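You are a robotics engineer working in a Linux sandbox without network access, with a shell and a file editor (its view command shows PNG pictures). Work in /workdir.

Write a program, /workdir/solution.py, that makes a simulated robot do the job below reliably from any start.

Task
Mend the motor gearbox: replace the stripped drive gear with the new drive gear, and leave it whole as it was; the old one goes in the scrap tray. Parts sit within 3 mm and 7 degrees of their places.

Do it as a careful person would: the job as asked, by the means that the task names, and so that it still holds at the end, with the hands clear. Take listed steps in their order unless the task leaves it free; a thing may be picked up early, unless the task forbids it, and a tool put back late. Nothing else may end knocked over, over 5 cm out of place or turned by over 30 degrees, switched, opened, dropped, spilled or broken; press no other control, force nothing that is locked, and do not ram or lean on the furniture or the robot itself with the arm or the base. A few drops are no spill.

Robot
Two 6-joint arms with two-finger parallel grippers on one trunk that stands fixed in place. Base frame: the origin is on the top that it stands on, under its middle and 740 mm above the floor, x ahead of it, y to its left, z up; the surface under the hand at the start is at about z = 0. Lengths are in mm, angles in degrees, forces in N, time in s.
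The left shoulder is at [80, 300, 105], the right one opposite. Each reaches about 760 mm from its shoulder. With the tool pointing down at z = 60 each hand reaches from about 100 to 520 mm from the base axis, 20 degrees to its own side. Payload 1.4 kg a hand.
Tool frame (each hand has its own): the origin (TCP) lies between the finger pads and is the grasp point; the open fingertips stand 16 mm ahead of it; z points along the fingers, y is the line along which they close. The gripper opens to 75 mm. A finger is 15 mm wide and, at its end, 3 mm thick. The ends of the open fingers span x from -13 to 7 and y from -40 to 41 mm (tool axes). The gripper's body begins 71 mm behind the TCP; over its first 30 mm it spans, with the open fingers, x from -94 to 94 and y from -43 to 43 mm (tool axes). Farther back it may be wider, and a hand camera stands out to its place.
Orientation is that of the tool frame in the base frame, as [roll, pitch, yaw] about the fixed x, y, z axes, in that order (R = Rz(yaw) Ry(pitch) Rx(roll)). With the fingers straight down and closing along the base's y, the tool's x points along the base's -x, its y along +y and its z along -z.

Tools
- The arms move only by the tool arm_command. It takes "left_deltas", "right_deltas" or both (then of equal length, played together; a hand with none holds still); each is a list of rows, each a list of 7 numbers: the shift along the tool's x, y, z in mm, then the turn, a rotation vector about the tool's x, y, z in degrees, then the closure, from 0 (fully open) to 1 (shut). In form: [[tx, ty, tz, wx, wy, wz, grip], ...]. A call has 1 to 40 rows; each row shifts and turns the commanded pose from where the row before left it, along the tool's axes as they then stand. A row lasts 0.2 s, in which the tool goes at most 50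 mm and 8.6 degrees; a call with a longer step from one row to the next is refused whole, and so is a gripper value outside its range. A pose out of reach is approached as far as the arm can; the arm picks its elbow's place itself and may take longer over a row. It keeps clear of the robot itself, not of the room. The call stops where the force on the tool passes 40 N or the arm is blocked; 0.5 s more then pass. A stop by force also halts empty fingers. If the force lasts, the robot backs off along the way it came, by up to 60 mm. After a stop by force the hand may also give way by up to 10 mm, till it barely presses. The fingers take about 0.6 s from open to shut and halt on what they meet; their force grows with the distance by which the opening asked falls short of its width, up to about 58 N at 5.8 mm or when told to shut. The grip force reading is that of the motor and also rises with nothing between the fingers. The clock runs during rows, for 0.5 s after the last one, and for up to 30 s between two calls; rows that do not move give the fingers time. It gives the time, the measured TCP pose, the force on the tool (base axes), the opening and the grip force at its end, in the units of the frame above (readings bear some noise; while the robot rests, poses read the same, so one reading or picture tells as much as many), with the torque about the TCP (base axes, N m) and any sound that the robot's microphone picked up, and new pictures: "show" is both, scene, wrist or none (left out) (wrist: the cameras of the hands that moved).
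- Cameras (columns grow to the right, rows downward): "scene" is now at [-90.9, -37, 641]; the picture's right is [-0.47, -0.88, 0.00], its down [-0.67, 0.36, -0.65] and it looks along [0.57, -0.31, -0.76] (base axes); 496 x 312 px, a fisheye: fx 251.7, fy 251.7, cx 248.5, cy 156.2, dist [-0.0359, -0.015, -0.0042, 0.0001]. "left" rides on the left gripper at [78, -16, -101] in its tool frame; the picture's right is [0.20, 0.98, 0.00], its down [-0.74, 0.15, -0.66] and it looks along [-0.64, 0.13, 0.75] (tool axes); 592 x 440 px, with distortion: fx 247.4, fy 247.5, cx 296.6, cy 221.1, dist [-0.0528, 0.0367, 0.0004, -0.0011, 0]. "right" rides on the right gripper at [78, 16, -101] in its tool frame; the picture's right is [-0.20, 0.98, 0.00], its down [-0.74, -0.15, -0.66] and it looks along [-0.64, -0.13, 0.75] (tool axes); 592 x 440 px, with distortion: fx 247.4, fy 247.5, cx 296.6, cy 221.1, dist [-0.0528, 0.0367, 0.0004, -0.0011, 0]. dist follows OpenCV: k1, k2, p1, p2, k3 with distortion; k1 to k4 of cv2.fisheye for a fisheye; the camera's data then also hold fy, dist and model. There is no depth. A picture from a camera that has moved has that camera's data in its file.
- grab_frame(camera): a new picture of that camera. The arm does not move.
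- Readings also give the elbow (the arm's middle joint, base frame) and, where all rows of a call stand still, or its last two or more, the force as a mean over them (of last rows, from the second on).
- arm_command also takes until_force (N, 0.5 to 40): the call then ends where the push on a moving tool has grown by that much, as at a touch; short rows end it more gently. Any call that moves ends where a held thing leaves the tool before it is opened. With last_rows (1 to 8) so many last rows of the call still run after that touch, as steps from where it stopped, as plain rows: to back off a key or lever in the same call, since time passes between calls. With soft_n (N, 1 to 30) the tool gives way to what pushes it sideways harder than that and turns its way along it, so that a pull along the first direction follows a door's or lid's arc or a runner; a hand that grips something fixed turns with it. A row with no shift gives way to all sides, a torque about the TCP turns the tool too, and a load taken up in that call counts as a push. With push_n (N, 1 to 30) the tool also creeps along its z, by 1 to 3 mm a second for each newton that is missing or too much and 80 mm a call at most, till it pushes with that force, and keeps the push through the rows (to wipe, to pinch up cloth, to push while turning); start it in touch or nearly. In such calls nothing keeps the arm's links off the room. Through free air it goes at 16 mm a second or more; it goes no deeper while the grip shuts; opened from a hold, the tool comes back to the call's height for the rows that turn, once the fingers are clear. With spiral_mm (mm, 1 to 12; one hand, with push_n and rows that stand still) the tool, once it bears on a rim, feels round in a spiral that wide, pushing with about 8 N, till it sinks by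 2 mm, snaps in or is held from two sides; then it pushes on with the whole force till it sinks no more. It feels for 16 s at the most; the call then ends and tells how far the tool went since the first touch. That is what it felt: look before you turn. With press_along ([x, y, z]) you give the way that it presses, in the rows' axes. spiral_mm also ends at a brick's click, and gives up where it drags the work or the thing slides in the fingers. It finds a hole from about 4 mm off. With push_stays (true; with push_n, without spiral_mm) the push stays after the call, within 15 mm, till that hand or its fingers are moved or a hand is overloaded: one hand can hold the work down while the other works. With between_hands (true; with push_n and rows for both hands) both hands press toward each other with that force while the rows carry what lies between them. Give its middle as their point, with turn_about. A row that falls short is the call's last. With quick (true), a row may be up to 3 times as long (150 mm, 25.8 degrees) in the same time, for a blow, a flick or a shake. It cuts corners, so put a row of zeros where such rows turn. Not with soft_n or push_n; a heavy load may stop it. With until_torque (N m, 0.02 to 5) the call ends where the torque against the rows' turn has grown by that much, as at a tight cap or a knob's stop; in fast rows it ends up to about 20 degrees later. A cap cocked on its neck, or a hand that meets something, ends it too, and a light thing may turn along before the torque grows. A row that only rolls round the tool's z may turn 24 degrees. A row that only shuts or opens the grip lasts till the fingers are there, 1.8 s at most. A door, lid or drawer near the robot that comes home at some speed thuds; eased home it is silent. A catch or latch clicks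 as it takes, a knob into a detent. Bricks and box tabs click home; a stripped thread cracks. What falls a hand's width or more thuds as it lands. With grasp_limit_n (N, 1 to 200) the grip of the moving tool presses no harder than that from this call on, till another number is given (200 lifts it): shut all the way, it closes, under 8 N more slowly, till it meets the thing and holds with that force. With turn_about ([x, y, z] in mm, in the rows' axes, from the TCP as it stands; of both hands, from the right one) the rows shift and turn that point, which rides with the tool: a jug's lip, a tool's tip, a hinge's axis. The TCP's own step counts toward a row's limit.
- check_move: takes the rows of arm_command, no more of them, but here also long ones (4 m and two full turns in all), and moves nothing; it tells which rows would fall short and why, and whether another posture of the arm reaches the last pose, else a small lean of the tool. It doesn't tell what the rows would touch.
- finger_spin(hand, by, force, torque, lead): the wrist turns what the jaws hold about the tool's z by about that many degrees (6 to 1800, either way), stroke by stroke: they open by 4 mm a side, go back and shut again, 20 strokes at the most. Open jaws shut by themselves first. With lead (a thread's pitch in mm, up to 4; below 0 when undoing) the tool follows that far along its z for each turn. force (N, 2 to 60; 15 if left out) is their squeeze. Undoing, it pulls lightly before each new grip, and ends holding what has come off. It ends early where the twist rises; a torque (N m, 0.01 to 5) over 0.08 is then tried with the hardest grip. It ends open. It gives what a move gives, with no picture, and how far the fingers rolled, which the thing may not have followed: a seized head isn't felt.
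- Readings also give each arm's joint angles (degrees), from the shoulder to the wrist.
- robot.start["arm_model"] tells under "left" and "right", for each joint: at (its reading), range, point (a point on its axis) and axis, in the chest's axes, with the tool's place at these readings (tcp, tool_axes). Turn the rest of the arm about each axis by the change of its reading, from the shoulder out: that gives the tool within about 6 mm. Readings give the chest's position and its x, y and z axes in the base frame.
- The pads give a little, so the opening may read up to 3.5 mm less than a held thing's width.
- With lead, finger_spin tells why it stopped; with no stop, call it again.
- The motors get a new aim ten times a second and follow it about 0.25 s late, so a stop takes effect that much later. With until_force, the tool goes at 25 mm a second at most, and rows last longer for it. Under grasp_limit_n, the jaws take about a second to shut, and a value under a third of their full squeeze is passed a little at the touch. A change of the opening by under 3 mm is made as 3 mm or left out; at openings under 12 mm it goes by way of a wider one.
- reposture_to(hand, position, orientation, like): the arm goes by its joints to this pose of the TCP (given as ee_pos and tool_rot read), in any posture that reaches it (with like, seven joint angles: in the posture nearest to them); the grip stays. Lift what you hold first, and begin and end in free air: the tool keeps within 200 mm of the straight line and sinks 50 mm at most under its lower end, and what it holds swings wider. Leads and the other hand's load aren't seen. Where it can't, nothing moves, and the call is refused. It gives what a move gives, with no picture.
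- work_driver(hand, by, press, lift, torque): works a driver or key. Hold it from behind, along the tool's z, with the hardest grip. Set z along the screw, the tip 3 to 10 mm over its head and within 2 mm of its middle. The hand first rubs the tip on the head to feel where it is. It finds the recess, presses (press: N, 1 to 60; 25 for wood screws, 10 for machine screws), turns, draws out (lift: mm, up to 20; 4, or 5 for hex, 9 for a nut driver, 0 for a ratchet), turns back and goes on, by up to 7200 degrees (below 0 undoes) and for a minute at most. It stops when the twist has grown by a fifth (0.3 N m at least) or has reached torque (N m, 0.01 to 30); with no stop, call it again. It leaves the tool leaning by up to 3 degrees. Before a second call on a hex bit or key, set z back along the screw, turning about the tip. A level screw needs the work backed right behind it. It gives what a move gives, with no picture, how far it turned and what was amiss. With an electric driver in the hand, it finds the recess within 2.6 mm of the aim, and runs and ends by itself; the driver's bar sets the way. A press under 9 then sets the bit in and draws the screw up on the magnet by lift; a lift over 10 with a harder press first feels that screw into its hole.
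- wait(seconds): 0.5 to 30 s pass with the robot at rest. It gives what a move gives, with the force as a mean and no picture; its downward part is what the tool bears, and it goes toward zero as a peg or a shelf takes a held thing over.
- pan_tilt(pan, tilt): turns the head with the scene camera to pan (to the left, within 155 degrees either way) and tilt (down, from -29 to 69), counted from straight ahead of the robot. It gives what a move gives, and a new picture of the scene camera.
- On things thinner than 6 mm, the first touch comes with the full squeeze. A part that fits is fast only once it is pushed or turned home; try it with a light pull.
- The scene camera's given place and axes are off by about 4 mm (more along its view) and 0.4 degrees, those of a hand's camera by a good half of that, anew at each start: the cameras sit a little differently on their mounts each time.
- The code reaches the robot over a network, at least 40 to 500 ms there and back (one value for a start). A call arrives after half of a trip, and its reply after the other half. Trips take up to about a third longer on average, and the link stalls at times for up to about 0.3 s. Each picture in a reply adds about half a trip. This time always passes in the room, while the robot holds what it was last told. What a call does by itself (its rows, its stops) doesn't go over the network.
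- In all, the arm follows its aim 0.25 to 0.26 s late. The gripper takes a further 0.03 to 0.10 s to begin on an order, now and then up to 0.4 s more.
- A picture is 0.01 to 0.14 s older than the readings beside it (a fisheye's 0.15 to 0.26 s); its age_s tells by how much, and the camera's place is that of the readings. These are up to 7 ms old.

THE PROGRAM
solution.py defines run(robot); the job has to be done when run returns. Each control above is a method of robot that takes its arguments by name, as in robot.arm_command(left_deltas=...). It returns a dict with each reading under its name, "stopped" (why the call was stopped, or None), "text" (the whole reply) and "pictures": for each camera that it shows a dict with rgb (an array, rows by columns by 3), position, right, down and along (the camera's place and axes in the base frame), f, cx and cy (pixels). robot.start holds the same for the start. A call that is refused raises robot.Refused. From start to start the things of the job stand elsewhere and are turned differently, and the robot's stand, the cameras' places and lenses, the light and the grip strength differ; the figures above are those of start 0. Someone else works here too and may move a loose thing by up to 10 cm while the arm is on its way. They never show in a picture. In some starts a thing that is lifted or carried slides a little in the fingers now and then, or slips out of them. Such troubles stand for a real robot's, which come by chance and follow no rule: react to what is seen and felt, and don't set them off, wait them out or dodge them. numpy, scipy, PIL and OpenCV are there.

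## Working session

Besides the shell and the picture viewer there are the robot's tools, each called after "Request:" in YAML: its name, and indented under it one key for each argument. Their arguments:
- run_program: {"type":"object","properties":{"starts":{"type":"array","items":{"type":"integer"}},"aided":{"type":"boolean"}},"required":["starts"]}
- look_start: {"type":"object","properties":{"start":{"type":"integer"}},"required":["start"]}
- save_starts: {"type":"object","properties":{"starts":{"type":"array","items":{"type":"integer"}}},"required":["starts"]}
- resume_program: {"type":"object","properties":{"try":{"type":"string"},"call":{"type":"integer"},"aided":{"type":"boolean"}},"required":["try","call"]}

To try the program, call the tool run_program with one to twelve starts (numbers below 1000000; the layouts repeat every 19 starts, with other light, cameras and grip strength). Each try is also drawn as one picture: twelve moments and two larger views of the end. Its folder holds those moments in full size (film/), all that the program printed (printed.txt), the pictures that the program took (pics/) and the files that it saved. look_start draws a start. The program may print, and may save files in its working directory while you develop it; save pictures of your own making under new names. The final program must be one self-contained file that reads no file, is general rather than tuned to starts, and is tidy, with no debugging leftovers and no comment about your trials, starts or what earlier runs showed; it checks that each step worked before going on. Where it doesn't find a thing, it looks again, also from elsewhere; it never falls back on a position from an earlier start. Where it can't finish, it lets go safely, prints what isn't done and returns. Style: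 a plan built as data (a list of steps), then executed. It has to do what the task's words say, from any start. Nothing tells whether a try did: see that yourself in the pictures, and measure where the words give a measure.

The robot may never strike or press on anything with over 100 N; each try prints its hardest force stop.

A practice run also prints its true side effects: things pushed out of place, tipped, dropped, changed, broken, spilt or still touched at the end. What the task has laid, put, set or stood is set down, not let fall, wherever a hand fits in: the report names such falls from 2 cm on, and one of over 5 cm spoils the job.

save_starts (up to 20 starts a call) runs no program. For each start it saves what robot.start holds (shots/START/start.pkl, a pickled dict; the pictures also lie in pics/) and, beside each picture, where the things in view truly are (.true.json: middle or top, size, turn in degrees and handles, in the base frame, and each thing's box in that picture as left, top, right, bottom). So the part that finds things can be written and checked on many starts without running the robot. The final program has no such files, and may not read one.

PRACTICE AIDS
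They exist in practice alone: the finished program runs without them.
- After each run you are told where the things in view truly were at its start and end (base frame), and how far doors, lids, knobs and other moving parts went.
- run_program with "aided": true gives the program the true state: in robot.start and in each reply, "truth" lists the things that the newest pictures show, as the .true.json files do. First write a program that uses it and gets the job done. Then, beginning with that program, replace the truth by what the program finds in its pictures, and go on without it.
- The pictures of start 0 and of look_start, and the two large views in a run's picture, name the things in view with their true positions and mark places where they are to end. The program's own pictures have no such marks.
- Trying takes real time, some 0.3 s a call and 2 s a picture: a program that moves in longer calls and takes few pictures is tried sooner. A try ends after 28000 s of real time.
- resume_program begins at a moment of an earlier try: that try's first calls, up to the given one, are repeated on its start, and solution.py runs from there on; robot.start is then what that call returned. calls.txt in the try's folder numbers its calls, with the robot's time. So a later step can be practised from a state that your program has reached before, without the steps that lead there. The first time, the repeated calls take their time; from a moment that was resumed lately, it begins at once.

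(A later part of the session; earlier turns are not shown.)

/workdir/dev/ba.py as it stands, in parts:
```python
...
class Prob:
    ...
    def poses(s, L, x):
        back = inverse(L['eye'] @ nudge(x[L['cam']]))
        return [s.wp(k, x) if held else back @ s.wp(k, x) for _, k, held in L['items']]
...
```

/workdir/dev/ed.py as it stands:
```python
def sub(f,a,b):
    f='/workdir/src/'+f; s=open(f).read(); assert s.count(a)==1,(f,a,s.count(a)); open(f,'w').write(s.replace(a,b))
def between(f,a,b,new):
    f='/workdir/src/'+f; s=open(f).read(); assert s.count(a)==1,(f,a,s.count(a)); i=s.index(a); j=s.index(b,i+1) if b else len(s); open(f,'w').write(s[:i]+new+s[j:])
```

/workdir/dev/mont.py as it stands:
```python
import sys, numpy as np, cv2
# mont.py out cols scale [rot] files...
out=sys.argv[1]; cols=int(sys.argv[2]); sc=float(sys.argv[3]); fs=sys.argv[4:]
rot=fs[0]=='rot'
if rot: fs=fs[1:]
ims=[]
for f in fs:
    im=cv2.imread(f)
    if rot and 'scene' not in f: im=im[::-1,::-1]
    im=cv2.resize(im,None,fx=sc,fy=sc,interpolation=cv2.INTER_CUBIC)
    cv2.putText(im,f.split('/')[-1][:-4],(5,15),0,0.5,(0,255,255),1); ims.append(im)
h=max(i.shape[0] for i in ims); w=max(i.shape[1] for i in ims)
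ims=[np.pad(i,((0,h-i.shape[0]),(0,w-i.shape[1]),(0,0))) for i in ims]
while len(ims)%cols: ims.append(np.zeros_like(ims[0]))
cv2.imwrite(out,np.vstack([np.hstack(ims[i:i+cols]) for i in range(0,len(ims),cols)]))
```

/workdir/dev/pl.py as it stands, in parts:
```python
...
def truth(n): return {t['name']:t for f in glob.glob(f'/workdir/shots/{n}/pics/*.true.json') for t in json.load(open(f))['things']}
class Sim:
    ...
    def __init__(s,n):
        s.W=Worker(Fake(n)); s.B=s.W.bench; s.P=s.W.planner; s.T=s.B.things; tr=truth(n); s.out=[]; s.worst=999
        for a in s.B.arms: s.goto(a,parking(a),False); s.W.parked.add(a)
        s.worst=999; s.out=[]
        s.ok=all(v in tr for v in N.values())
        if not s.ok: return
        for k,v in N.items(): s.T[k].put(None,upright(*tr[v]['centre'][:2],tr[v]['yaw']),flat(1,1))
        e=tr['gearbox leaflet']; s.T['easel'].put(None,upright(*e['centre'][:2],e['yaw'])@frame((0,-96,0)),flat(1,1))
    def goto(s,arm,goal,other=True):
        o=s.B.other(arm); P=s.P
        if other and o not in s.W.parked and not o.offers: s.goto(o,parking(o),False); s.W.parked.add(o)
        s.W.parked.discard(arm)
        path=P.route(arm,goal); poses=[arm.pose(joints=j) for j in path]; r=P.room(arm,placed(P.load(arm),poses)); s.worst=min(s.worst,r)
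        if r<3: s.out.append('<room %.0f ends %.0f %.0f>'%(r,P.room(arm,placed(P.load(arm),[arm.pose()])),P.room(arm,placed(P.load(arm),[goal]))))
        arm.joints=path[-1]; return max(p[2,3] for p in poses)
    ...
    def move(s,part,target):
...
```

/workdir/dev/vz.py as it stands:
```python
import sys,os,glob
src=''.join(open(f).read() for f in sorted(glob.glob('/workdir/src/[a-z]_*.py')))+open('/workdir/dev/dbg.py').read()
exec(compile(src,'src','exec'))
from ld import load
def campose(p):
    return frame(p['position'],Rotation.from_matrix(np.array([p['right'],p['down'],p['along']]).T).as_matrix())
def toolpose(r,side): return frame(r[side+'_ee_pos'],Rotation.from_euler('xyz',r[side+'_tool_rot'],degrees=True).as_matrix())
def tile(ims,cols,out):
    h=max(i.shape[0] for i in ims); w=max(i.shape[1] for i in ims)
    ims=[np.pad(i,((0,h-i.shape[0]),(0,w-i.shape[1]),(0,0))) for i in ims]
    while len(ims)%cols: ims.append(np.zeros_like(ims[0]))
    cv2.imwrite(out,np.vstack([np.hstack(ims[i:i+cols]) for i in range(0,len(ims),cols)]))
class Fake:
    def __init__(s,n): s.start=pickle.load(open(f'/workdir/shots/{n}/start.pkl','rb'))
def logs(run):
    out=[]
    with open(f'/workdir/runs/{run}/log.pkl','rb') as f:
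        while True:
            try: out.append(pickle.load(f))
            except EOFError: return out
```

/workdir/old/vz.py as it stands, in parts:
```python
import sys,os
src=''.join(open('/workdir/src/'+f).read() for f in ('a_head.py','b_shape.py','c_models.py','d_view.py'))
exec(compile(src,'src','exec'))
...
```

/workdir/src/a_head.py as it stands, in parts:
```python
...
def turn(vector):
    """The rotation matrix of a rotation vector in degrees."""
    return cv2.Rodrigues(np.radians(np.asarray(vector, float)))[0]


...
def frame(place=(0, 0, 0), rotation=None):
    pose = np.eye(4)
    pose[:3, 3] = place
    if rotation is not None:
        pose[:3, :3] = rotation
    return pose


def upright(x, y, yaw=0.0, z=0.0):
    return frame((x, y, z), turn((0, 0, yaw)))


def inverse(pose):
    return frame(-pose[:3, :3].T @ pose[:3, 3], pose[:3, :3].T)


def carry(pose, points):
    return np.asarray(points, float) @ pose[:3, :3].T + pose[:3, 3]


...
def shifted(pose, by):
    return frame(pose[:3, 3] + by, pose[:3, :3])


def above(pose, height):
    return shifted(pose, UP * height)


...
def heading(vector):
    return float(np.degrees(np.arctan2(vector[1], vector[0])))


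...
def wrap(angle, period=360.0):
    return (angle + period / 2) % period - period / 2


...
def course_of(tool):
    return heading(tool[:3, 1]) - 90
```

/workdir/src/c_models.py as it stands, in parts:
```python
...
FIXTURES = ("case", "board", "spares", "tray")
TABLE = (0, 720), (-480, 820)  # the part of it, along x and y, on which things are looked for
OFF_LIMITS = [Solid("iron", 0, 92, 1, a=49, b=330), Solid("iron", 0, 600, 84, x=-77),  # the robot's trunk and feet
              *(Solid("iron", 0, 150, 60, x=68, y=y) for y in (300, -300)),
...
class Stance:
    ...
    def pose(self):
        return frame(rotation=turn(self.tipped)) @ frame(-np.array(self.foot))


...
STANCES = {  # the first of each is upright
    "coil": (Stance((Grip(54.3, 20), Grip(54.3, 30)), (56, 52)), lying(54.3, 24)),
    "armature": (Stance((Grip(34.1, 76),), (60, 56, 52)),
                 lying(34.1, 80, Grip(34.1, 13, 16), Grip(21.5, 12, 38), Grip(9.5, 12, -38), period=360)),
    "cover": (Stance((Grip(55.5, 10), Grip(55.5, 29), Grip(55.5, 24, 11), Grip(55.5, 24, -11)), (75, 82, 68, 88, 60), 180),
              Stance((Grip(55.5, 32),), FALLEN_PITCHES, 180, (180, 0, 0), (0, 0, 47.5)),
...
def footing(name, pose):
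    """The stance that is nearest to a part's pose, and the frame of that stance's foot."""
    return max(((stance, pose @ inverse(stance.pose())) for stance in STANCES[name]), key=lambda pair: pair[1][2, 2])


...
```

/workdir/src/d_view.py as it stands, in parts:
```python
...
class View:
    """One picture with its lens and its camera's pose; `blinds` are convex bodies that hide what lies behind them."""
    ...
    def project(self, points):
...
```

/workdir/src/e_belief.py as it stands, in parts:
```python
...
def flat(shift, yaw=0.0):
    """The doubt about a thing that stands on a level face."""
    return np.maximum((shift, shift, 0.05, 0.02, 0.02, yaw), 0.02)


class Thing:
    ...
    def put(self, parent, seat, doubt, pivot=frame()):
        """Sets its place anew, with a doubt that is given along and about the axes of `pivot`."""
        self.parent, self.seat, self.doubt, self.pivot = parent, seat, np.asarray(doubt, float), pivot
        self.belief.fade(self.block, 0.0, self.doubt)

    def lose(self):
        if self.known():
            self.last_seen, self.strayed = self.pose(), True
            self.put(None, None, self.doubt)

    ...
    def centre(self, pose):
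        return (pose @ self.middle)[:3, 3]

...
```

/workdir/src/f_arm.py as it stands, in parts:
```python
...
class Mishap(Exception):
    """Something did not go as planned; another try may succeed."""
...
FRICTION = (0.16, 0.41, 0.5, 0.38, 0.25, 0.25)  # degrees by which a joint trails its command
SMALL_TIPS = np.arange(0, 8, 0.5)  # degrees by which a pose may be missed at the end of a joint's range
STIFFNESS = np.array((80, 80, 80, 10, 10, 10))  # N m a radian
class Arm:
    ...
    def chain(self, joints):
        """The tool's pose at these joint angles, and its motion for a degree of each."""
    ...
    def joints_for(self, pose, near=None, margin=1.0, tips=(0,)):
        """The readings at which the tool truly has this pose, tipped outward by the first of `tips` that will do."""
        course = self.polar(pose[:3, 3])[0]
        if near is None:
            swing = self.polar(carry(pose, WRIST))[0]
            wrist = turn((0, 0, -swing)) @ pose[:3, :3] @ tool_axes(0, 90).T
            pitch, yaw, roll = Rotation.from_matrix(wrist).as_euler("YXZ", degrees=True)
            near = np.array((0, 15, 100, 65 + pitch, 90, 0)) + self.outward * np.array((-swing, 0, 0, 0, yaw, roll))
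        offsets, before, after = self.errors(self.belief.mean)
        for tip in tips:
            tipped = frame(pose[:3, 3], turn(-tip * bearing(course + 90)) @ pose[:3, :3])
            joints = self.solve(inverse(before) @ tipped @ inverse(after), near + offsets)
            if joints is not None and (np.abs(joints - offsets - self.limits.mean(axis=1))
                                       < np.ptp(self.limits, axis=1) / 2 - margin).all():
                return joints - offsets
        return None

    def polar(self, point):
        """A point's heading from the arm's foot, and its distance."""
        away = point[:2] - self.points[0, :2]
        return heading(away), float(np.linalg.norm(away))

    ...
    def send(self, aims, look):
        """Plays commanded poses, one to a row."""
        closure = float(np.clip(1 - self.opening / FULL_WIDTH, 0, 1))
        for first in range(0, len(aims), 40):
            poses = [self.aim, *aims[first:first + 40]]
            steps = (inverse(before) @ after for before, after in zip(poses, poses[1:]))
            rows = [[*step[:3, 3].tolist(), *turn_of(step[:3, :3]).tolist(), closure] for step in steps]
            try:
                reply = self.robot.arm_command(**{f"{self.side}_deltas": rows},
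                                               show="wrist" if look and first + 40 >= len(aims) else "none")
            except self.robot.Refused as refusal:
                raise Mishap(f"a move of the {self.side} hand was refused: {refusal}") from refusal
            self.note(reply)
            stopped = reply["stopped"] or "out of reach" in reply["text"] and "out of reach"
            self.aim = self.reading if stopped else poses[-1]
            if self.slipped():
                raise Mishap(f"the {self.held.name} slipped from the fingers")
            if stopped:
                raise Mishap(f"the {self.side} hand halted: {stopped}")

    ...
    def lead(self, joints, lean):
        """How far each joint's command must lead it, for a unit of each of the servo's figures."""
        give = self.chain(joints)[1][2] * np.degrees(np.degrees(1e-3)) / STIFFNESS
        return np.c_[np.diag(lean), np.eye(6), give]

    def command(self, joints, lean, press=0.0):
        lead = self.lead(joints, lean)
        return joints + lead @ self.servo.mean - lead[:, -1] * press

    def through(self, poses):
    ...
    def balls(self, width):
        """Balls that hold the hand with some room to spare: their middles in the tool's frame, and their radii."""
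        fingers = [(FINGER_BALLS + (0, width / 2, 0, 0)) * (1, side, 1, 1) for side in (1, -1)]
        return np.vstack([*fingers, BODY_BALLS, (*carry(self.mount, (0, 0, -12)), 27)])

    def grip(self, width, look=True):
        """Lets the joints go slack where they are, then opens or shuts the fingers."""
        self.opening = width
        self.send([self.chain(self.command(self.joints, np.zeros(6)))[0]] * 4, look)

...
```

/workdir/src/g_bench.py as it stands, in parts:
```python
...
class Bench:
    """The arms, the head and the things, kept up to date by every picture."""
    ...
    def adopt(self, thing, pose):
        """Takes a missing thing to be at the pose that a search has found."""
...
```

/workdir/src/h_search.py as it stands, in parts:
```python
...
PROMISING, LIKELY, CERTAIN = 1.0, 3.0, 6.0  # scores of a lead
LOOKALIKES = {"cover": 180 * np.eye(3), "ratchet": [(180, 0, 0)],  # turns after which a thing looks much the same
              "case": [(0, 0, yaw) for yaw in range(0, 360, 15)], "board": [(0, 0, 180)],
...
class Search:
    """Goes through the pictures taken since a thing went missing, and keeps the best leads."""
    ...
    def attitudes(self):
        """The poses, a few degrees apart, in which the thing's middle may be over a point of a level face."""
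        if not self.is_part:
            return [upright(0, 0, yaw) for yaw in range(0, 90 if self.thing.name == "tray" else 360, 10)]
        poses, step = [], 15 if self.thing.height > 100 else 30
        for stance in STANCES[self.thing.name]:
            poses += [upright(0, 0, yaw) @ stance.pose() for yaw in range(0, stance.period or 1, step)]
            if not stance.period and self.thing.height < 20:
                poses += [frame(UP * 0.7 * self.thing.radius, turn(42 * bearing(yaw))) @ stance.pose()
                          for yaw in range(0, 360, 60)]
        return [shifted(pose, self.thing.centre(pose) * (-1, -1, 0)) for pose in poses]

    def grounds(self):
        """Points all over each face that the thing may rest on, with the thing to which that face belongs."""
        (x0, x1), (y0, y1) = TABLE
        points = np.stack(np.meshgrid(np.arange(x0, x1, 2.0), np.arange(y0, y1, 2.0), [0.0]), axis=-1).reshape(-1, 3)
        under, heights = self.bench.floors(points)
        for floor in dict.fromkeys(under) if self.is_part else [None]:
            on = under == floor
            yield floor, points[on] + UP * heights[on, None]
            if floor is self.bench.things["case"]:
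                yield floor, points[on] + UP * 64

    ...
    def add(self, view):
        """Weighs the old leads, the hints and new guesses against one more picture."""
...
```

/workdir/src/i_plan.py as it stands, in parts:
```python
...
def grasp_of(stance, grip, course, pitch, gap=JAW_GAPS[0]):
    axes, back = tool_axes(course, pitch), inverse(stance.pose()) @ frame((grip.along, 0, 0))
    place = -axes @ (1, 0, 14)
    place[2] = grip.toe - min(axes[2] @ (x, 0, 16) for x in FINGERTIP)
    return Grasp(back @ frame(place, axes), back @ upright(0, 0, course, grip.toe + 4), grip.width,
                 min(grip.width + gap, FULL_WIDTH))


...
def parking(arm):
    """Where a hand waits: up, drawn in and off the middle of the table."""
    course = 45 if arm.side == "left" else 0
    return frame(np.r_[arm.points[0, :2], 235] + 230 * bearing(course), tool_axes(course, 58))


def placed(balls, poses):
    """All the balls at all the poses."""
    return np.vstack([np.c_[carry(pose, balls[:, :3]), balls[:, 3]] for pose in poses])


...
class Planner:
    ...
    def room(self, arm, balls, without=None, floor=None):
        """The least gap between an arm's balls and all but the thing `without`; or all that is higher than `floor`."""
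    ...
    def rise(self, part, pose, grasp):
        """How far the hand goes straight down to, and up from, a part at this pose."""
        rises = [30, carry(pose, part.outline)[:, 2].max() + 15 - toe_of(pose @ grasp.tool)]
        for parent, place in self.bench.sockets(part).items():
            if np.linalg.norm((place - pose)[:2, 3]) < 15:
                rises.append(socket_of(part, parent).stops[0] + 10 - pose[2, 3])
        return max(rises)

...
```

```bash
cd /workdir; export OMP_NUM_THREADS=1; cat > /tmp/e.py <<'E'
import sys; sys.path.insert(0,'/workdir/dev')
from ed import *
sub('c_models.py','TABLE = (0, 720), (-480, 820)  # the part of it, along x and y, on which things are looked for\n',
'''TABLE = (0, 720), (-480, 820)  # along x and y: where a fallen part is looked for
REGIONS = {**dict.fromkeys(FIXTURES, ((60, 640), (-480, 680))), "easel": ((360, 680), (-300, 500))}  # and the other things
''')
sub('h_search.py','(x0, x1), (y0, y1) = TABLE\n','(x0, x1), (y0, y1) = REGIONS.get(self.thing.name, TABLE)\n')
sub('f_arm.py','''        return joints + lead @ self.servo.mean - lead[:, -1] * press
''','''        return np.clip(joints + lead @ self.servo.mean - lead[:, -1] * press, *self.limits.T)

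    def slack_aim(self):
        """The commanded pose under which the arm stays where it is."""
        return self.chain(self.command(self.joints, np.zeros(6)))[0]
''')
sub('f_arm.py','''self.send([self.chain(self.command(self.joints, np.zeros(6)))[0]] * 4, look)''','self.send([self.slack_aim()] * 4, look)')
sub('f_arm.py','''            stopped = reply["stopped"] or "out of reach" in reply["text"] and "out of reach"
            self.aim = self.reading if stopped else poses[-1]
''','''            stopped, short = reply["stopped"], "out of reach" in reply["text"]
            self.aim = self.reading if stopped else self.slack_aim() if short else poses[-1]
''')
sub('f_arm.py','''            if stopped:
                raise Mishap(f"the {self.side} hand halted: {stopped}")''','''            if stopped or short:
                raise Mishap(f"the {self.side} hand halted: {stopped or 'out of reach'}")''')
sub('f_arm.py','''np.ptp(self.limits, axis=1) / 2 - margin).all():''','''np.ptp(self.limits, axis=1) / 2 - RESERVE - margin).all():''')
sub('f_arm.py','''SMALL_TIPS =''','''RESERVE = (0, 0, 0, 1.2, 0, 0)  # degrees of a joint's range that are kept for the lead of its command under a load
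SMALL_TIPS =''')
E
python /tmp/e.py; cat > dev/ea.py <<'E'
# offline: easel search on logged scene pictures
from vz import *
for run in sys.argv[1:]:
    L=[i for t,i in logs(run) if t=='look' and i['side']=='scene' and 'case' in i['things']]
    d=L[0]; B=Bench(Fake(0))
    for k in FIXTURES: B.things[k].put(None,d['things'][k][0],flat(1,1))
    pic=dict(d['pic']); pic['rgb']=cv2.imdecode(pic['rgb'],1); B.head.picture=pic
    out=[]
    for rep in range(3):
        S=Search(B,B.things['easel']); S.add(_look(B,B.head)); out.append([(l.centre[:2].round().tolist(),round(float(l.score),1)) for l in S.leads[:2]])
    e=d['truth']['gearbox leaflet']; print(run,(upright(*e['centre'][:2],e['yaw'])@frame((0,-96,0)))[:2,3].round(),out,flush=True)
E
cd dev; python ea.py $(ls ../runs | grep -E "^01[67]_")
```

```text
Traceback (most recent call last):
  File "/workdir/dev/ea.py", line 10, in <module>
    S=Search(B,B.things['easel']); S.add(_look(B,B.head)); out.append([(l.centre[:2].round().tolist(),round(float(l.score),1)) for l in S.leads[:2]])
                                         ^^^^^
NameError: name '_look' is not defined. Did you mean: 'block'?
```

```bash
cd /workdir/dev; export OMP_NUM_THREADS=1; sed -i 's/^from vz import \*$/from vz import *\nfrom vz import _look/' ea.py; python ea.py $(ls ../runs | grep -E "^01[67]_")
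```

```text
Traceback (most recent call last):
  File "/workdir/dev/ea.py", line 3, in <module>
    from vz import _look
ImportError: cannot import name '_look' from 'vz' (/workdir/dev/vz.py). Did you mean: 'block'?
```

```bash
cd /workdir/dev; export OMP_NUM_THREADS=1; sed -i '/from vz import _look/d; s/_look(B,B.head)/B.look(B.head)/' ea.py; python ea.py $(ls ../runs | grep -E "^01[67]_")
```

```text
016_start16 [514. 125.] [[([507.0, 128.0], 5.8), ([613.0, 157.0], 0.2)], [([507.0, 130.0], 6.1), ([613.0, 157.0], -0.0)], [([507.0, 129.0], 6.1), ([613.0, 157.0], 0.3)]]
016_start17 [464. 175.] [[([652.0, 42.0], -0.2), ([620.0, -43.0], -0.6)], [([642.0, -44.0], -0.2), ([598.0, 434.0], -0.3)], [([461.0, 174.0], 6.2), ([642.0, -44.0], -0.2)]]
016_start18 [517. 113.] [[([523.0, 105.0], 6.4), ([514.0, 255.0], 0.8)], [([523.0, 105.0], 6.4), ([669.0, -123.0], -0.2)], [([523.0, 104.0], 6.4), ([669.0, -123.0], -0.2)]]
016_start19 [469. 123.] [[([675.0, -246.0], 1.4), ([608.0, 25.0], -0.0)], [([471.0, 125.0], 6.2), ([672.0, -258.0], 0.1)], [([473.0, 126.0], 6.2), ([675.0, -246.0], 1.5)]]
016_start20 [498. 195.] [[([504.0, 196.0], 6.1), ([602.0, 95.0], 0.3)], [([504.0, 196.0], 6.1), ([519.0, 192.0], 1.4)], [([504.0, 197.0], 6.1), ([666.0, -21.0], -0.5)]]
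016_start21 [456.  44.] [[([457.0, 51.0], 6.5), ([616.0, -185.0], 0.3)], [([457.0, 52.0], 6.5), ([616.0, -184.0], 0.1)], [([456.0, 52.0], 6.5), ([636.0, -187.0], 0.2)]]
016_start22 [475. 128.] [[([463.0, 134.0], 6.2), ([647.0, -93.0], -0.1)], [([463.0, 136.0], 6.2), ([647.0, -93.0], -0.1)], [([462.0, 134.0], 6.2), ([647.0, -93.0], -0.1)]]
016_start23 [496. 117.] [[([494.0, 115.0], 6.5), ([647.0, -118.0], 0.2)], [([493.0, 116.0], 6.5), ([648.0, -118.0], 0.1)], [([490.0, 116.0], 6.5), ([648.0, -118.0], 0.1)]]
016_start24 [465.  51.] [[([466.0, 45.0], 2.6), ([634.0, -196.0], 0.4)], [([466.0, 52.0], 2.5), ([632.0, -195.0], 0.2)], [([464.0, 48.0], 6.3), ([636.0, -196.0], 0.3)]]
016_start25 [506.  77.] [[([497.0, 79.0], 6.4), ([675.0, -156.0], 0.0)], [([500.0, 82.0], 6.4), ([675.0, -156.0], 0.0)], [([497.0, 80.0], 6.4), ([673.0, -156.0], 0.1)]]
016_start26 [500. 190.] [[([500.0, 186.0], 6.4), ([644.0, -33.0], -0.3)], [([499.0, 184.0], 6.4), ([652.0, 436.0], -0.3)], [([499.0, 184.0], 6.4), ([644.0, -33.0], -0.2)]]
016_start27 [460. 101.] [[([463.0, 100.0], 6.0), ([630.0, -137.0], 0.2)], [([463.0, 100.0], 6.0), ([629.0, -137.0], 0.1)], [([463.0, 100.0], 6.0), ([633.0, -139.0], 0.3)]]
017_start28 [477. 137.] [[([479.0, 134.0], 6.5), ([676.0, 266.0], 0.3)], [([479.0, 134.0], 6.5), ([644.0, -98.0], -0.0)], [([479.0, 134.0], 6.5), ([676.0, 267.0], 0.5)]]
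017_start29 [464. 175.] [[([456.0, 181.0], 6.2), ([639.0, -36.0], -0.3)], [([456.0, 182.0], 6.2), ([667.0, -229.0], 0.6)], [([456.0, 182.0], 6.2), ([599.0, 83.0], -0.1)]]
017_start30 [496. 179.] [[([663.0, -47.0], -0.1), ([593.0, 123.0], -0.4)], [([502.0, 170.0], 6.1), ([626.0, 70.0], -0.4)], [([591.0, 187.0], -0.1), ([675.0, 315.0], -0.2)]]
017_start31 [500. 187.] [[([497.0, 182.0], 6.2), ([513.0, 199.0], 0.8)], [([497.0, 181.0], 6.2), ([635.0, 159.0], -0.5)], [([497.0, 182.0], 6.3), ([618.0, 439.0], -0.3)]]
017_start32 [481. 208.] [[([471.0, 205.0], 6.2), ([481.0, 216.0], 2.2)], [([471.0, 204.0], 6.3), ([482.0, 216.0], 2.2)], [([475.0, 206.0], 6.3), ([392.0, 18.0], 0.0)]]
017_start33 [517. 173.] [[([514.0, 174.0], 6.2), ([660.0, -43.0], -0.2)], [([519.0, 178.0], 5.1), ([660.0, -43.0], -0.1)], [([514.0, 174.0], 6.2), ([660.0, -43.0], -0.1)]]
017_start34 [488. -10.] [[([478.0, -4.0], 6.6), ([569.0, -249.0], 0.0)], [([478.0, -4.0], 6.6), ([492.0, 148.0], 0.8)], [([478.0, -4.0], 6.6), ([624.0, -264.0], 0.2)]]
017_start35 [514. 125.] [[([516.0, 125.0], 6.1), ([614.0, 144.0], 0.1)], [([671.0, -100.0], -0.3), ([472.0, 96.0], -0.3)], [([515.0, 125.0], 6.1), ([669.0, -100.0], -0.2)]]
```

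```bash
cd /workdir; export OMP_NUM_THREADS=1; cat > /tmp/e.py <<'E'
import sys; sys.path.insert(0,'/workdir/dev')
from ed import *
sub('h_search.py','for yaw in range(0, 90 if self.thing.name == "tray" else 360, 10)]','for yaw in YAWS.get(self.thing.name, range(0, 360, 10))]')
sub('h_search.py','LOOKALIKES =','YAWS = {"tray": range(0, 90, 10), "easel": range(-129, -50, 3)}  # the tray is square, and the easel faces the robot\nLOOKALIKES =')
E
python /tmp/e.py; cd dev;  python ea.py $(ls ../runs | grep -E "^01[67]_") | sed 's/, (\[[-0-9., ]*\], [-0-9.]*)//g'
```

```text
016_start16 [514. 125.] [[([507.0, 130.0], 6.1)], [([507.0, 130.0], 6.1)], [([507.0, 129.0], 6.2)]]
016_start17 [464. 175.] [[([462.0, 176.0], 6.2)], [([461.0, 175.0], 6.2)], [([461.0, 175.0], 6.2)]]
016_start18 [517. 113.] [[([523.0, 104.0], 6.4)], [([523.0, 104.0], 6.4)], [([523.0, 104.0], 6.4)]]
016_start19 [469. 123.] [[([471.0, 125.0], 6.2)], [([473.0, 127.0], 6.2)], [([471.0, 125.0], 6.2)]]
016_start20 [498. 195.] [[([504.0, 196.0], 6.1)], [([504.0, 197.0], 6.1)], [([504.0, 196.0], 6.1)]]
016_start21 [456.  44.] [[([457.0, 51.0], 6.5)], [([457.0, 52.0], 6.5)], [([457.0, 52.0], 6.5)]]
016_start22 [475. 128.] [[([463.0, 135.0], 6.2)], [([463.0, 134.0], 6.2)], [([463.0, 134.0], 6.2)]]
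016_start23 [496. 117.] [[([490.0, 116.0], 6.5)], [([490.0, 116.0], 6.5)], [([490.0, 116.0], 6.5)]]
016_start24 [465.  51.] [[([464.0, 48.0], 6.3)], [([464.0, 48.0], 6.4)], [([464.0, 48.0], 6.4)]]
016_start25 [506.  77.] [[([500.0, 80.0], 6.4)], [([497.0, 79.0], 6.4)], [([497.0, 80.0], 6.4)]]
016_start26 [500. 190.] [[([500.0, 186.0], 6.4)], [([503.0, 186.0], 6.5)], [([503.0, 185.0], 6.5)]]
016_start27 [460. 101.] [[([463.0, 100.0], 6.0)], [([463.0, 100.0], 6.0)], [([463.0, 100.0], 6.0)]]
017_start28 [477. 137.] [[([479.0, 134.0], 6.5)], [([479.0, 134.0], 6.5)], [([479.0, 134.0], 6.5)]]
017_start29 [464. 175.] [[([457.0, 183.0], 6.3)], [([456.0, 182.0], 6.2)], [([456.0, 182.0], 6.2)]]
017_start30 [496. 179.] [[([502.0, 171.0], 6.0)], [([502.0, 170.0], 6.1)], [([506.0, 170.0], 6.0)]]
017_start31 [500. 187.] [[([497.0, 181.0], 6.3)], [([497.0, 181.0], 6.3)], [([497.0, 181.0], 6.3)]]
017_start32 [481. 208.] [[([475.0, 205.0], 6.3)], [([475.0, 204.0], 6.3)], [([475.0, 205.0], 6.3)]]
017_start33 [517. 173.] [[([514.0, 175.0], 6.2)], [([514.0, 175.0], 6.2)], [([517.0, 174.0], 6.2)]]
017_start34 [488. -10.] [[([478.0, -5.0], 6.7)], [([478.0, -5.0], 6.7)], [([478.0, -5.0], 6.7)]]
017_start35 [514. 125.] [[([516.0, 125.0], 6.1)], [([516.0, 125.0], 6.1)], [([550.0, 119.0], -0.3)]]
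```

```bash
cd /workdir; cat dev/pr.py; grep -h "FAILED\|DROP" runs/017_start3[12]/printed.txt; grep "<< find\|!!" runs/017_start31/notes.txt | cut -c1-200 | head -30
```

```text
# offline: plan the recovery from the recorded drops
from pl import *
D=pickle.load(open('/tmp/drops.pkl','rb')); TP={**pickle.load(open('/tmp/tp0.pkl','rb')),**pickle.load(open('/tmp/tp1.pkl','rb'))}
for n in map(int,sys.argv[1:]):
    S=Sim(n); T=S.T; B=S.B
    for skill,*names in PLAN:
        if skill!='move': continue
        part,target=T[names[0]],T[names[1]]; old=(part.parent,part.seat); js=[a.joints for a in B.arms]; pk=set(S.W.parked)
        for i,d in enumerate(D):
            if d['start']!=n or d['name']!=part.name or i not in TP: continue
            part.lose(); Se=Search(B,part)
            if not Se.plausible(TP[i]): continue
            for a in B.arms: a.joints=a.joints_for(parking(a)); S.W.parked.add(a)
            B.adopt(part,TP[i]); S.out=['']; t0=time.time(); pp=part.pose()
            try: S.move(part,target)
            except Mishap as m: S.out.append('FAIL '+str(m))
            print(n,i,part.name,'->',target.name,part.centre(pp).round(),'%.0f'%lean_of(pp),'%.0fs'%(time.time()-t0),' | '.join(S.out),flush=True)
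        for a,j in zip(B.arms,js): a.held=None; a.offers=False; a.joints=j; a.width=a.opening=40
        S.W.parked=pk; part.put(*old,flat(1)); part.strayed=False
        S.move(part,target)
#23 DROP coil at [302. 472. 277.]
#43 DROP armature at [366. 341. 253.]
   FAILED armature rest the armature cannot be brought to the rest [495.0, 346.0, 18.0] 90
#61 DROP cover at [366. 213. 173.]
#121 DROP bearing at [366. 213. 147.]
#143 DROP ratchet at [253. 413. 138.]
#25 DROP coil at [373. 131. 273.]
   FAILED coil board the coil cannot be brought to the board [469.0, 209.0, 27.0] 90
#35 DROP armature at [355. 341. 248.]
#72 DROP cover at [361. 364. 212.]
   FAILED cover board the cover was not found [361.0, 350.0, 113.0] 48
#110 DROP bearing at [320. 252. 146.]
#129 DROP ratchet at [335. 231. 154.]
<< find_mount True 0s
<< find_mount True 0s
<< find (array([ 350., -203.,   14.]), 'lean 0', 'yaw 25', None) 2s
<< find (array([340., -61.,  12.]), 'lean 0', 'yaw -89', None) 5s
<< find (array([268., 408.,  12.]), 'lean 0', 'yaw -75', None) 5s
<< find (array([346.,  96.,  51.]), 'lean 0', 'yaw -131', None) 30s
!! put left board the coil slipped from the fingers
!! move coil board the coil slipped from the fingers
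<< find (array([308., 462.,  39.]), 'lean 4', 'yaw -140', None) 20s
!! put left rest the armature slipped from the fingers
!! move armature rest the armature slipped from the fingers
<< find (array([498., 346.,  17.]), 'lean 90', 'yaw 97', None) 107s
!! move armature rest the armature cannot be brought to the rest
!! put left board the cover slipped from the fingers
!! move cover board the cover slipped from the fingers
<< find (array([238., 326.,  39.]), 'lean 90', 'yaw -128', None) 42s
<< find (array([202.,  -1.,  24.]), 'lean 180', 'yaw 64', None) 26s
<< find (array([331., 343.,  33.]), 'lean 0', 'yaw -171', None) 18s
!! put left board the bearing slipped from the fingers
!! move bearing board the bearing slipped from the fingers
<< find (array([365., 209.,   4.]), 'lean 0', 'yaw -32', None) 17s
!! put left board the ratchet slipped from the fingers
!! move ratchet board the ratchet slipped from the fingers
<< find (array([262., 405.,  13.]), 'lean 0', 'yaw 45', None) 16s
```

```bash
cd /workdir/dev; export OMP_NUM_THREADS=1; (python pl.py 0 1 2 3 4 5 6 7 8 9 > /tmp/pl_a.txt 2>&1 &) ; python pl.py 10 11 12 13 14 15 16 17 18 > /tmp/pl_b.txt 2>&1; sleep 45; cat /tmp/pl_a.txt /tmp/pl_b.txt | awk '{print $1,$2,$3,$4}' | tr '\n' ';'; grep -o "FAIL.*\|NOVANT [a-z]*\|[a-z]* [LR][^|]*VIA[^|]*" /tmp/pl_a.txt /tmp/pl_b.txt
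```

```text
0 50s room 8;1 47s room 12;2 51s room 12;3 49s room -2;4 51s room 10;5 47s room 10;6 52s room 9;7 61s room -1;8 59s room 8;10 54s room -2;11 55s room 4;12 48s room 13;13 50s room 9;14 47s room 11;15 47s room 12;16 54s room 8;17 60s room 11;18 50s room 12;
```

```bash
cd /workdir; tail -1 /tmp/pl_a.txt | cut -c1-900; ls runs/017_start31/v0[56]* runs/017_start32/v0[23]*; python dev/mont.py /tmp/m.png 2 0.55 runs/017_start31/v05[5-9].jpg runs/017_start32/v0{29,30,31,32}.jpg 2>&1 | tail -1
```

```text
9 52s room 13 coil L288/0/p56>L289/0/p56 z256 | armat L289/0/p60>L282/0/p60 z239 | cover L291/-77/p60>L230/-30/p60 z208 | beari L288/0/p80>L266/0/p80 z148 | ratch L288/0/p80>L226/0/p80 z148 | space L288/0/p80>L335/0/p80 z178 | old g R482/0/p72>R358/0/p72 z170 | new g L438/0/p80>L288/-41/p80 z166 | space L335/0/p80>L288/0/p80 z178 | ratch L226/0/p80>L288/0/p80 z148 | beari L266/0/p80>L288/0/p80 z148 | cover L230/-30/p60>L291/-77/p60 z208 | armat L282/0/p60>L289/0/p60 z239 | coil L289/0/p56>L288/0/p56 z256
runs/017_start31/v050.jpg
runs/017_start31/v051.jpg
runs/017_start31/v054h.jpg
runs/017_start31/v055.jpg
runs/017_start31/v057.jpg
runs/017_start31/v058.jpg
runs/017_start31/v059.jpg
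runs/017_start31/v061.jpg
runs/017_start31/v064.jpg
runs/017_start31/v065.jpg
runs/017_start31/v066.jpg
runs/017_start31/v067.jpg
runs/017_start31/v068.jpg
runs/017_start32/v020.jpg
runs/017_start32/v021.jpg
runs/017_start32/v022.jpg
runs/017_start32/v023.jpg
runs/017_start32/v025.jpg
runs/017_start32/v028.jpg
runs/017_start32/v029.jpg
runs/017_start32/v030.jpg
runs/017_start32/v032.jpg
runs/017_start32/v033.jpg
runs/017_start32/v035.jpg
runs/017_start32/v038.jpg
runs/017_start32/v039.jpg
```

```bash
cd /workdir; python dev/mont.py /tmp/m.png 2 0.6 runs/017_start31/v05[89].jpg runs/017_start32/v0{29,30}.jpg; cat > dev/lf.py <<'E'
from pl import *
def case(n,name,target,c,yaw,gone):
    S=Sim(n); T=S.T; B=S.B; part=T[name]
    for g in gone: S.move(T[g[0]],T[g[1]])
    for a in B.arms: S.goto(a,parking(a),False); S.W.parked.add(a)
    part.lose(); pose=upright(0,0,yaw)@STANCES[name][1].pose(); pose=shifted(pose,np.r_[c,0]-part.centre(pose)*(1,1,0)); B.adopt(part,pose); S.out=['']
    return S,part,T[target]
if __name__=='__main__':
  for a in ((12,'armature','rest',(498,346),97,[('coil','board')]),(13,'coil','board',(467,208),44,[])):
    S,part,target=case(*a); print(part.centre(part.pose()), S.T['easel'].pose()[:2,3], heading(part.pose()[:3,2]))
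    st,foot=footing(part.name,part.pose())
    for arm in S.B.arms[:1]:
      for grip in st.grips:
        for pitch in (*st.pitches,36,30):
          row=[]
          for course in (0,180):
            g=grasp_of(st,grip,course,pitch,10); pose=part.pose(); poses=[above(pose@g.tool,h) for h in np.linspace(0,S.P.rise(part,pose,g),5)]; balls=placed(arm.balls(g.spread),poses)
            row.append((round(wrap(course_of(poses[0])-arm.polar(pose[:3,3])[0])),round(S.P.room(arm,balls,part,0)),round((balls[:,2]-balls[:,3]).min()),arm.joints_for(poses[0],margin=2) is not None))
          print(grip,pitch,row)
E
cd dev; OMP_NUM_THREADS=1 python lf.py
```

```text
[498.   346.    17.05] [500.13 186.98] 97.0
Grip(width=34.1, toe=10.05, along=0.0) 75 [(100, -17, 7, True), (-80, -16, 7, True)]
Grip(width=34.1, toe=10.05, along=0.0) 60 [(100, -21, 8, True), (-80, -17, 8, True)]
Grip(width=34.1, toe=10.05, along=0.0) 90 [(100, -16, 7, True), (-80, -18, 7, True)]
Grip(width=34.1, toe=10.05, along=0.0) 50 [(100, -27, 8, True), (-80, -16, 8, True)]
Grip(width=34.1, toe=10.05, along=0.0) 44 [(100, -26, 8, True), (-80, -15, 8, True)]
Grip(width=34.1, toe=10.05, along=0.0) 105 [(100, -16, 7, True), (-80, -21, 7, True)]
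Grip(width=34.1, toe=10.05, along=0.0) 36 [(100, -26, -8, False), (-80, -16, -8, False)]
Grip(width=34.1, toe=10.05, along=0.0) 30 [(100, -24, -24, False), (-80, -15, -24, False)]
Grip(width=34.1, toe=13, along=16) 75 [(100, -15, 10, True), (-80, -16, 10, True)]
Grip(width=34.1, toe=13, along=16) 60 [(100, -18, 11, True), (-80, -15, 11, True)]
Grip(width=34.1, toe=13, along=16) 90 [(100, -15, 10, True), (-80, -16, 10, True)]
Grip(width=34.1, toe=13, along=16) 50 [(100, -27, 11, True), (-80, -11, 11, True)]
Grip(width=34.1, toe=13, along=16) 44 [(100, -28, 11, True), (-80, -11, 11, False)]
Grip(width=34.1, toe=13, along=16) 105 [(100, -16, 10, True), (-80, -19, 10, True)]
Grip(width=34.1, toe=13, along=16) 36 [(100, -27, -6, True), (-80, -11, -6, False)]
Grip(width=34.1, toe=13, along=16) 30 [(100, -24, -21, False), (-80, -9, -21, False)]
Grip(width=21.5, toe=12, along=38) 75 [(100, -13, 9, True), (-80, -9, 9, True)]
Grip(width=21.5, toe=12, along=38) 60 [(100, -17, 10, True), (-80, -7, 10, True)]
Grip(width=21.5, toe=12, along=38) 90 [(100, -10, 9, True), (-80, -13, 9, True)]
Grip(width=21.5, toe=12, along=38) 50 [(100, -28, 10, True), (-80, -5, 10, True)]
Grip(width=21.5, toe=12, along=38) 44 [(100, -27, 10, True), (-80, -6, 10, False)]
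Grip(width=21.5, toe=12, along=38) 105 [(100, -5, 9, True), (-80, -17, 9, True)]
Grip(width=21.5, toe=12, along=38) 36 [(100, -28, -7, True), (-80, -6, -7, False)]
Grip(width=21.5, toe=12, along=38) 30 [(100, -25, -22, True), (-80, -5, -22, False)]
Grip(width=9.5, toe=12, along=-38) 75 [(100, -12, 9, True), (-80, -11, 9, True)]
Grip(width=9.5, toe=12, along=-38) 60 [(100, -21, 10, True), (-80, -12, 10, True)]
Grip(width=9.5, toe=12, along=-38) 90 [(100, -12, 9, True), (-80, -12, 9, True)]
Grip(width=9.5, toe=12, along=-38) 50 [(100, -27, 10, True), (-80, -13, 10, True)]
Grip(width=9.5, toe=12, along=-38) 44 [(100, -27, 10, False), (-80, -14, 10, True)]
Grip(width=9.5, toe=12, along=-38) 105 [(100, -11, 9, True), (-80, -22, 9, True)]
Grip(width=9.5, toe=12, along=-38) 36 [(100, -24, -7, False), (-80, -16, -7, True)]
Grip(width=9.5, toe=12, along=-38) 30 [(100, -24, -22, False), (-80, -17, -22, False)]
[467.   208.    27.15] [481.01 208.32] -136.0
Grip(width=54.3, toe=20.15, along=0.0) 75 [(-126, -23, 18, False), (54, -17, 18, True)]
Grip(width=54.3, toe=20.15, along=0.0) 60 [(-126, -27, 18, False), (54, -31, 18, True)]
Grip(width=54.3, toe=20.15, along=0.0) 90 [(-126, -5, 17, False), (54, -22, 17, True)]
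Grip(width=54.3, toe=20.15, along=0.0) 50 [(-126, -23, 18, False), (54, -35, 18, True)]
Grip(width=54.3, toe=20.15, along=0.0) 44 [(-126, -24, 18, False), (54, -37, 18, True)]
Grip(width=54.3, toe=20.15, along=0.0) 105 [(-126, -17, 17, True), (54, -24, 17, False)]
Grip(width=54.3, toe=20.15, along=0.0) 36 [(-126, -41, 2, False), (54, -38, 2, True)]
Grip(width=54.3, toe=20.15, along=0.0) 30 [(-126, -55, -14, False), (54, -49, -14, True)]
```

View /tmp/m.png

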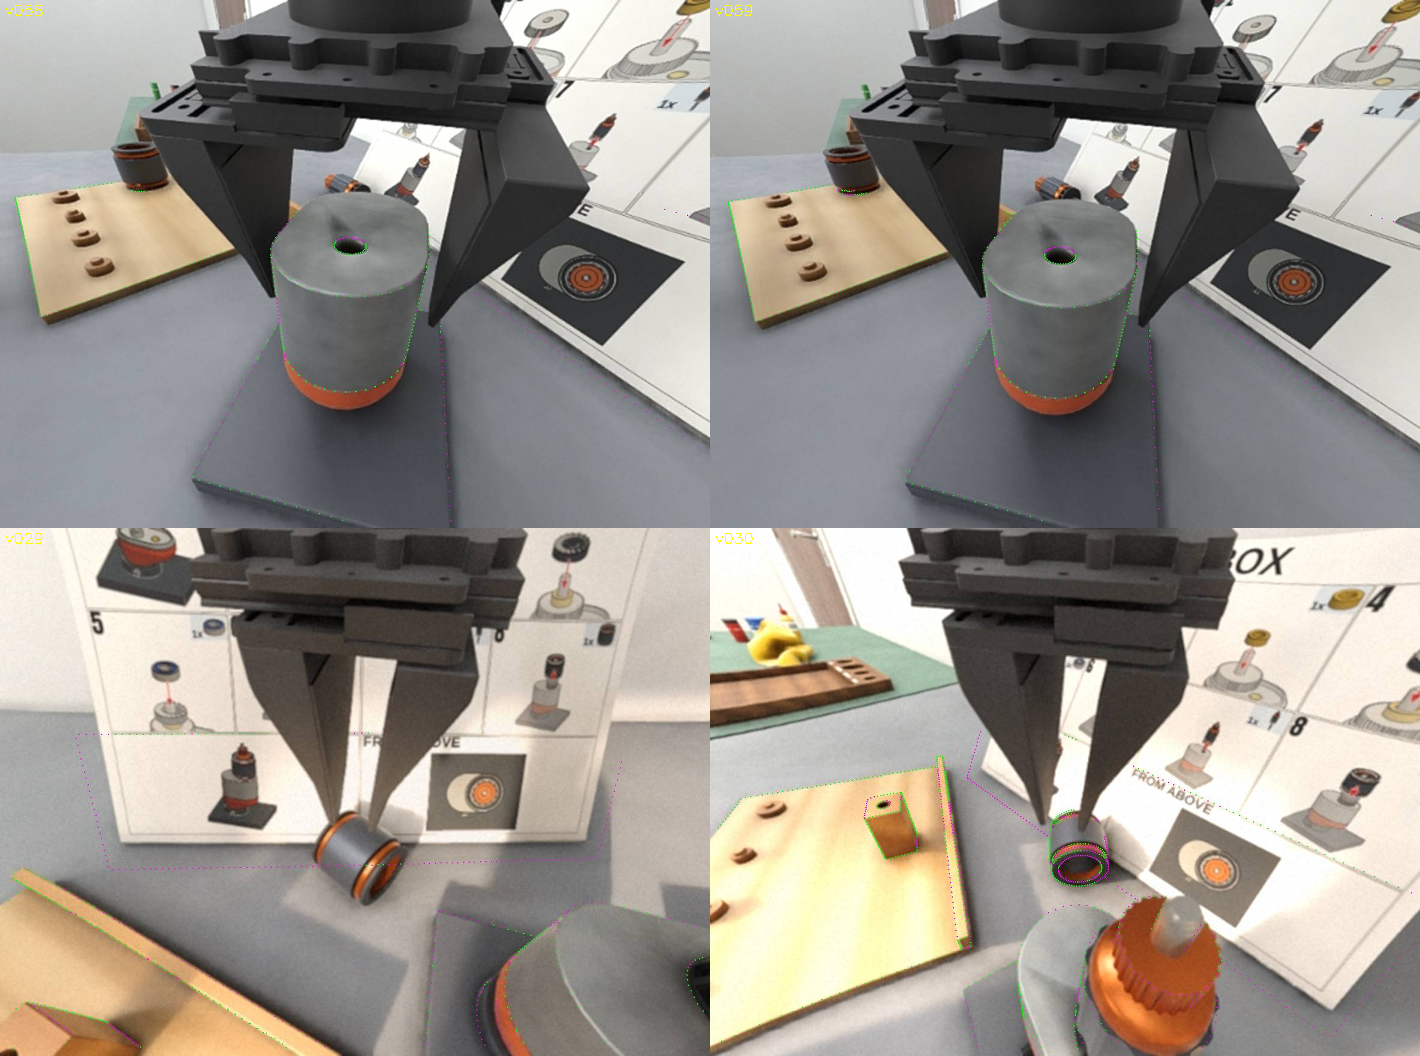

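```bash
cd /workdir/dev; OMP_NUM_THREADS=1 python - <<'E'
from pl import *
print(truth(13)['gearbox leaflet']); print(truth(0)['gearbox leaflet']); print(truth(13).keys())
L=[i for t,i in logs('017_start32') if t=='look']
ims=[]
for d in L:
    if d['n'] in (29,30) or d['side']=='scene' and 'easel' in d['things'] and len(ims)<3:
        pic=dict(d['pic']); pic['rgb']=cv2.imdecode(pic['rgb'],1); v=View(pic,d['eye']); e=d['truth']['gearbox leaflet']
        im=cv2.resize(pic['rgb'][:,:,::-1].copy(),None,fx=1.5,fy=1.5)
        P=upright(*e['centre'][:2],e['yaw'],e['centre'][2])@frame(rotation=turn((62,0,0)))
        for a in np.linspace(-1,1,80):
            for q in ((210*a,-148.5,0),(210*a,148.5,0),(210,148.5*a,0),(-210,148.5*a,0)):
                p=carry(inverse(d['eye'])@P,q)
                if p[2]>20:
                    x,y=(v.project(p)*1.5).round().astype(int); cv2.circle(im,(int(x),int(y)),1,(0,0,255),-1)
        ims.append(im if d['side']=='scene' else im[::-1,::-1].copy())
tile(ims,2,'/tmp/m.png')
E
```

```text
{'name': 'gearbox leaflet', 'centre': [577.0, 210.0, 133.0], 'size': [420.0, 193.0, 265.0], 'yaw': -89.0, 'tilt': 0, 'foot_top_z': [0.0, 265.0], 'box': [-31, 162, 393, 466]}
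{'name': 'gearbox leaflet', 'centre': [565.0, 123.0, 133.0], 'size': [420.0, 193.0, 265.0], 'yaw': -90.0, 'tilt': 0, 'foot_top_z': [0.0, 265.0], 'box': [-31, 122, 322, 466]}
dict_keys(['drill gear case', 'drive gear', 'armature', 'field coil', 'gear cover', 'scrap', 'scrap tray', 'strip-down board', 'gearbox leaflet', 'spares board'])
```

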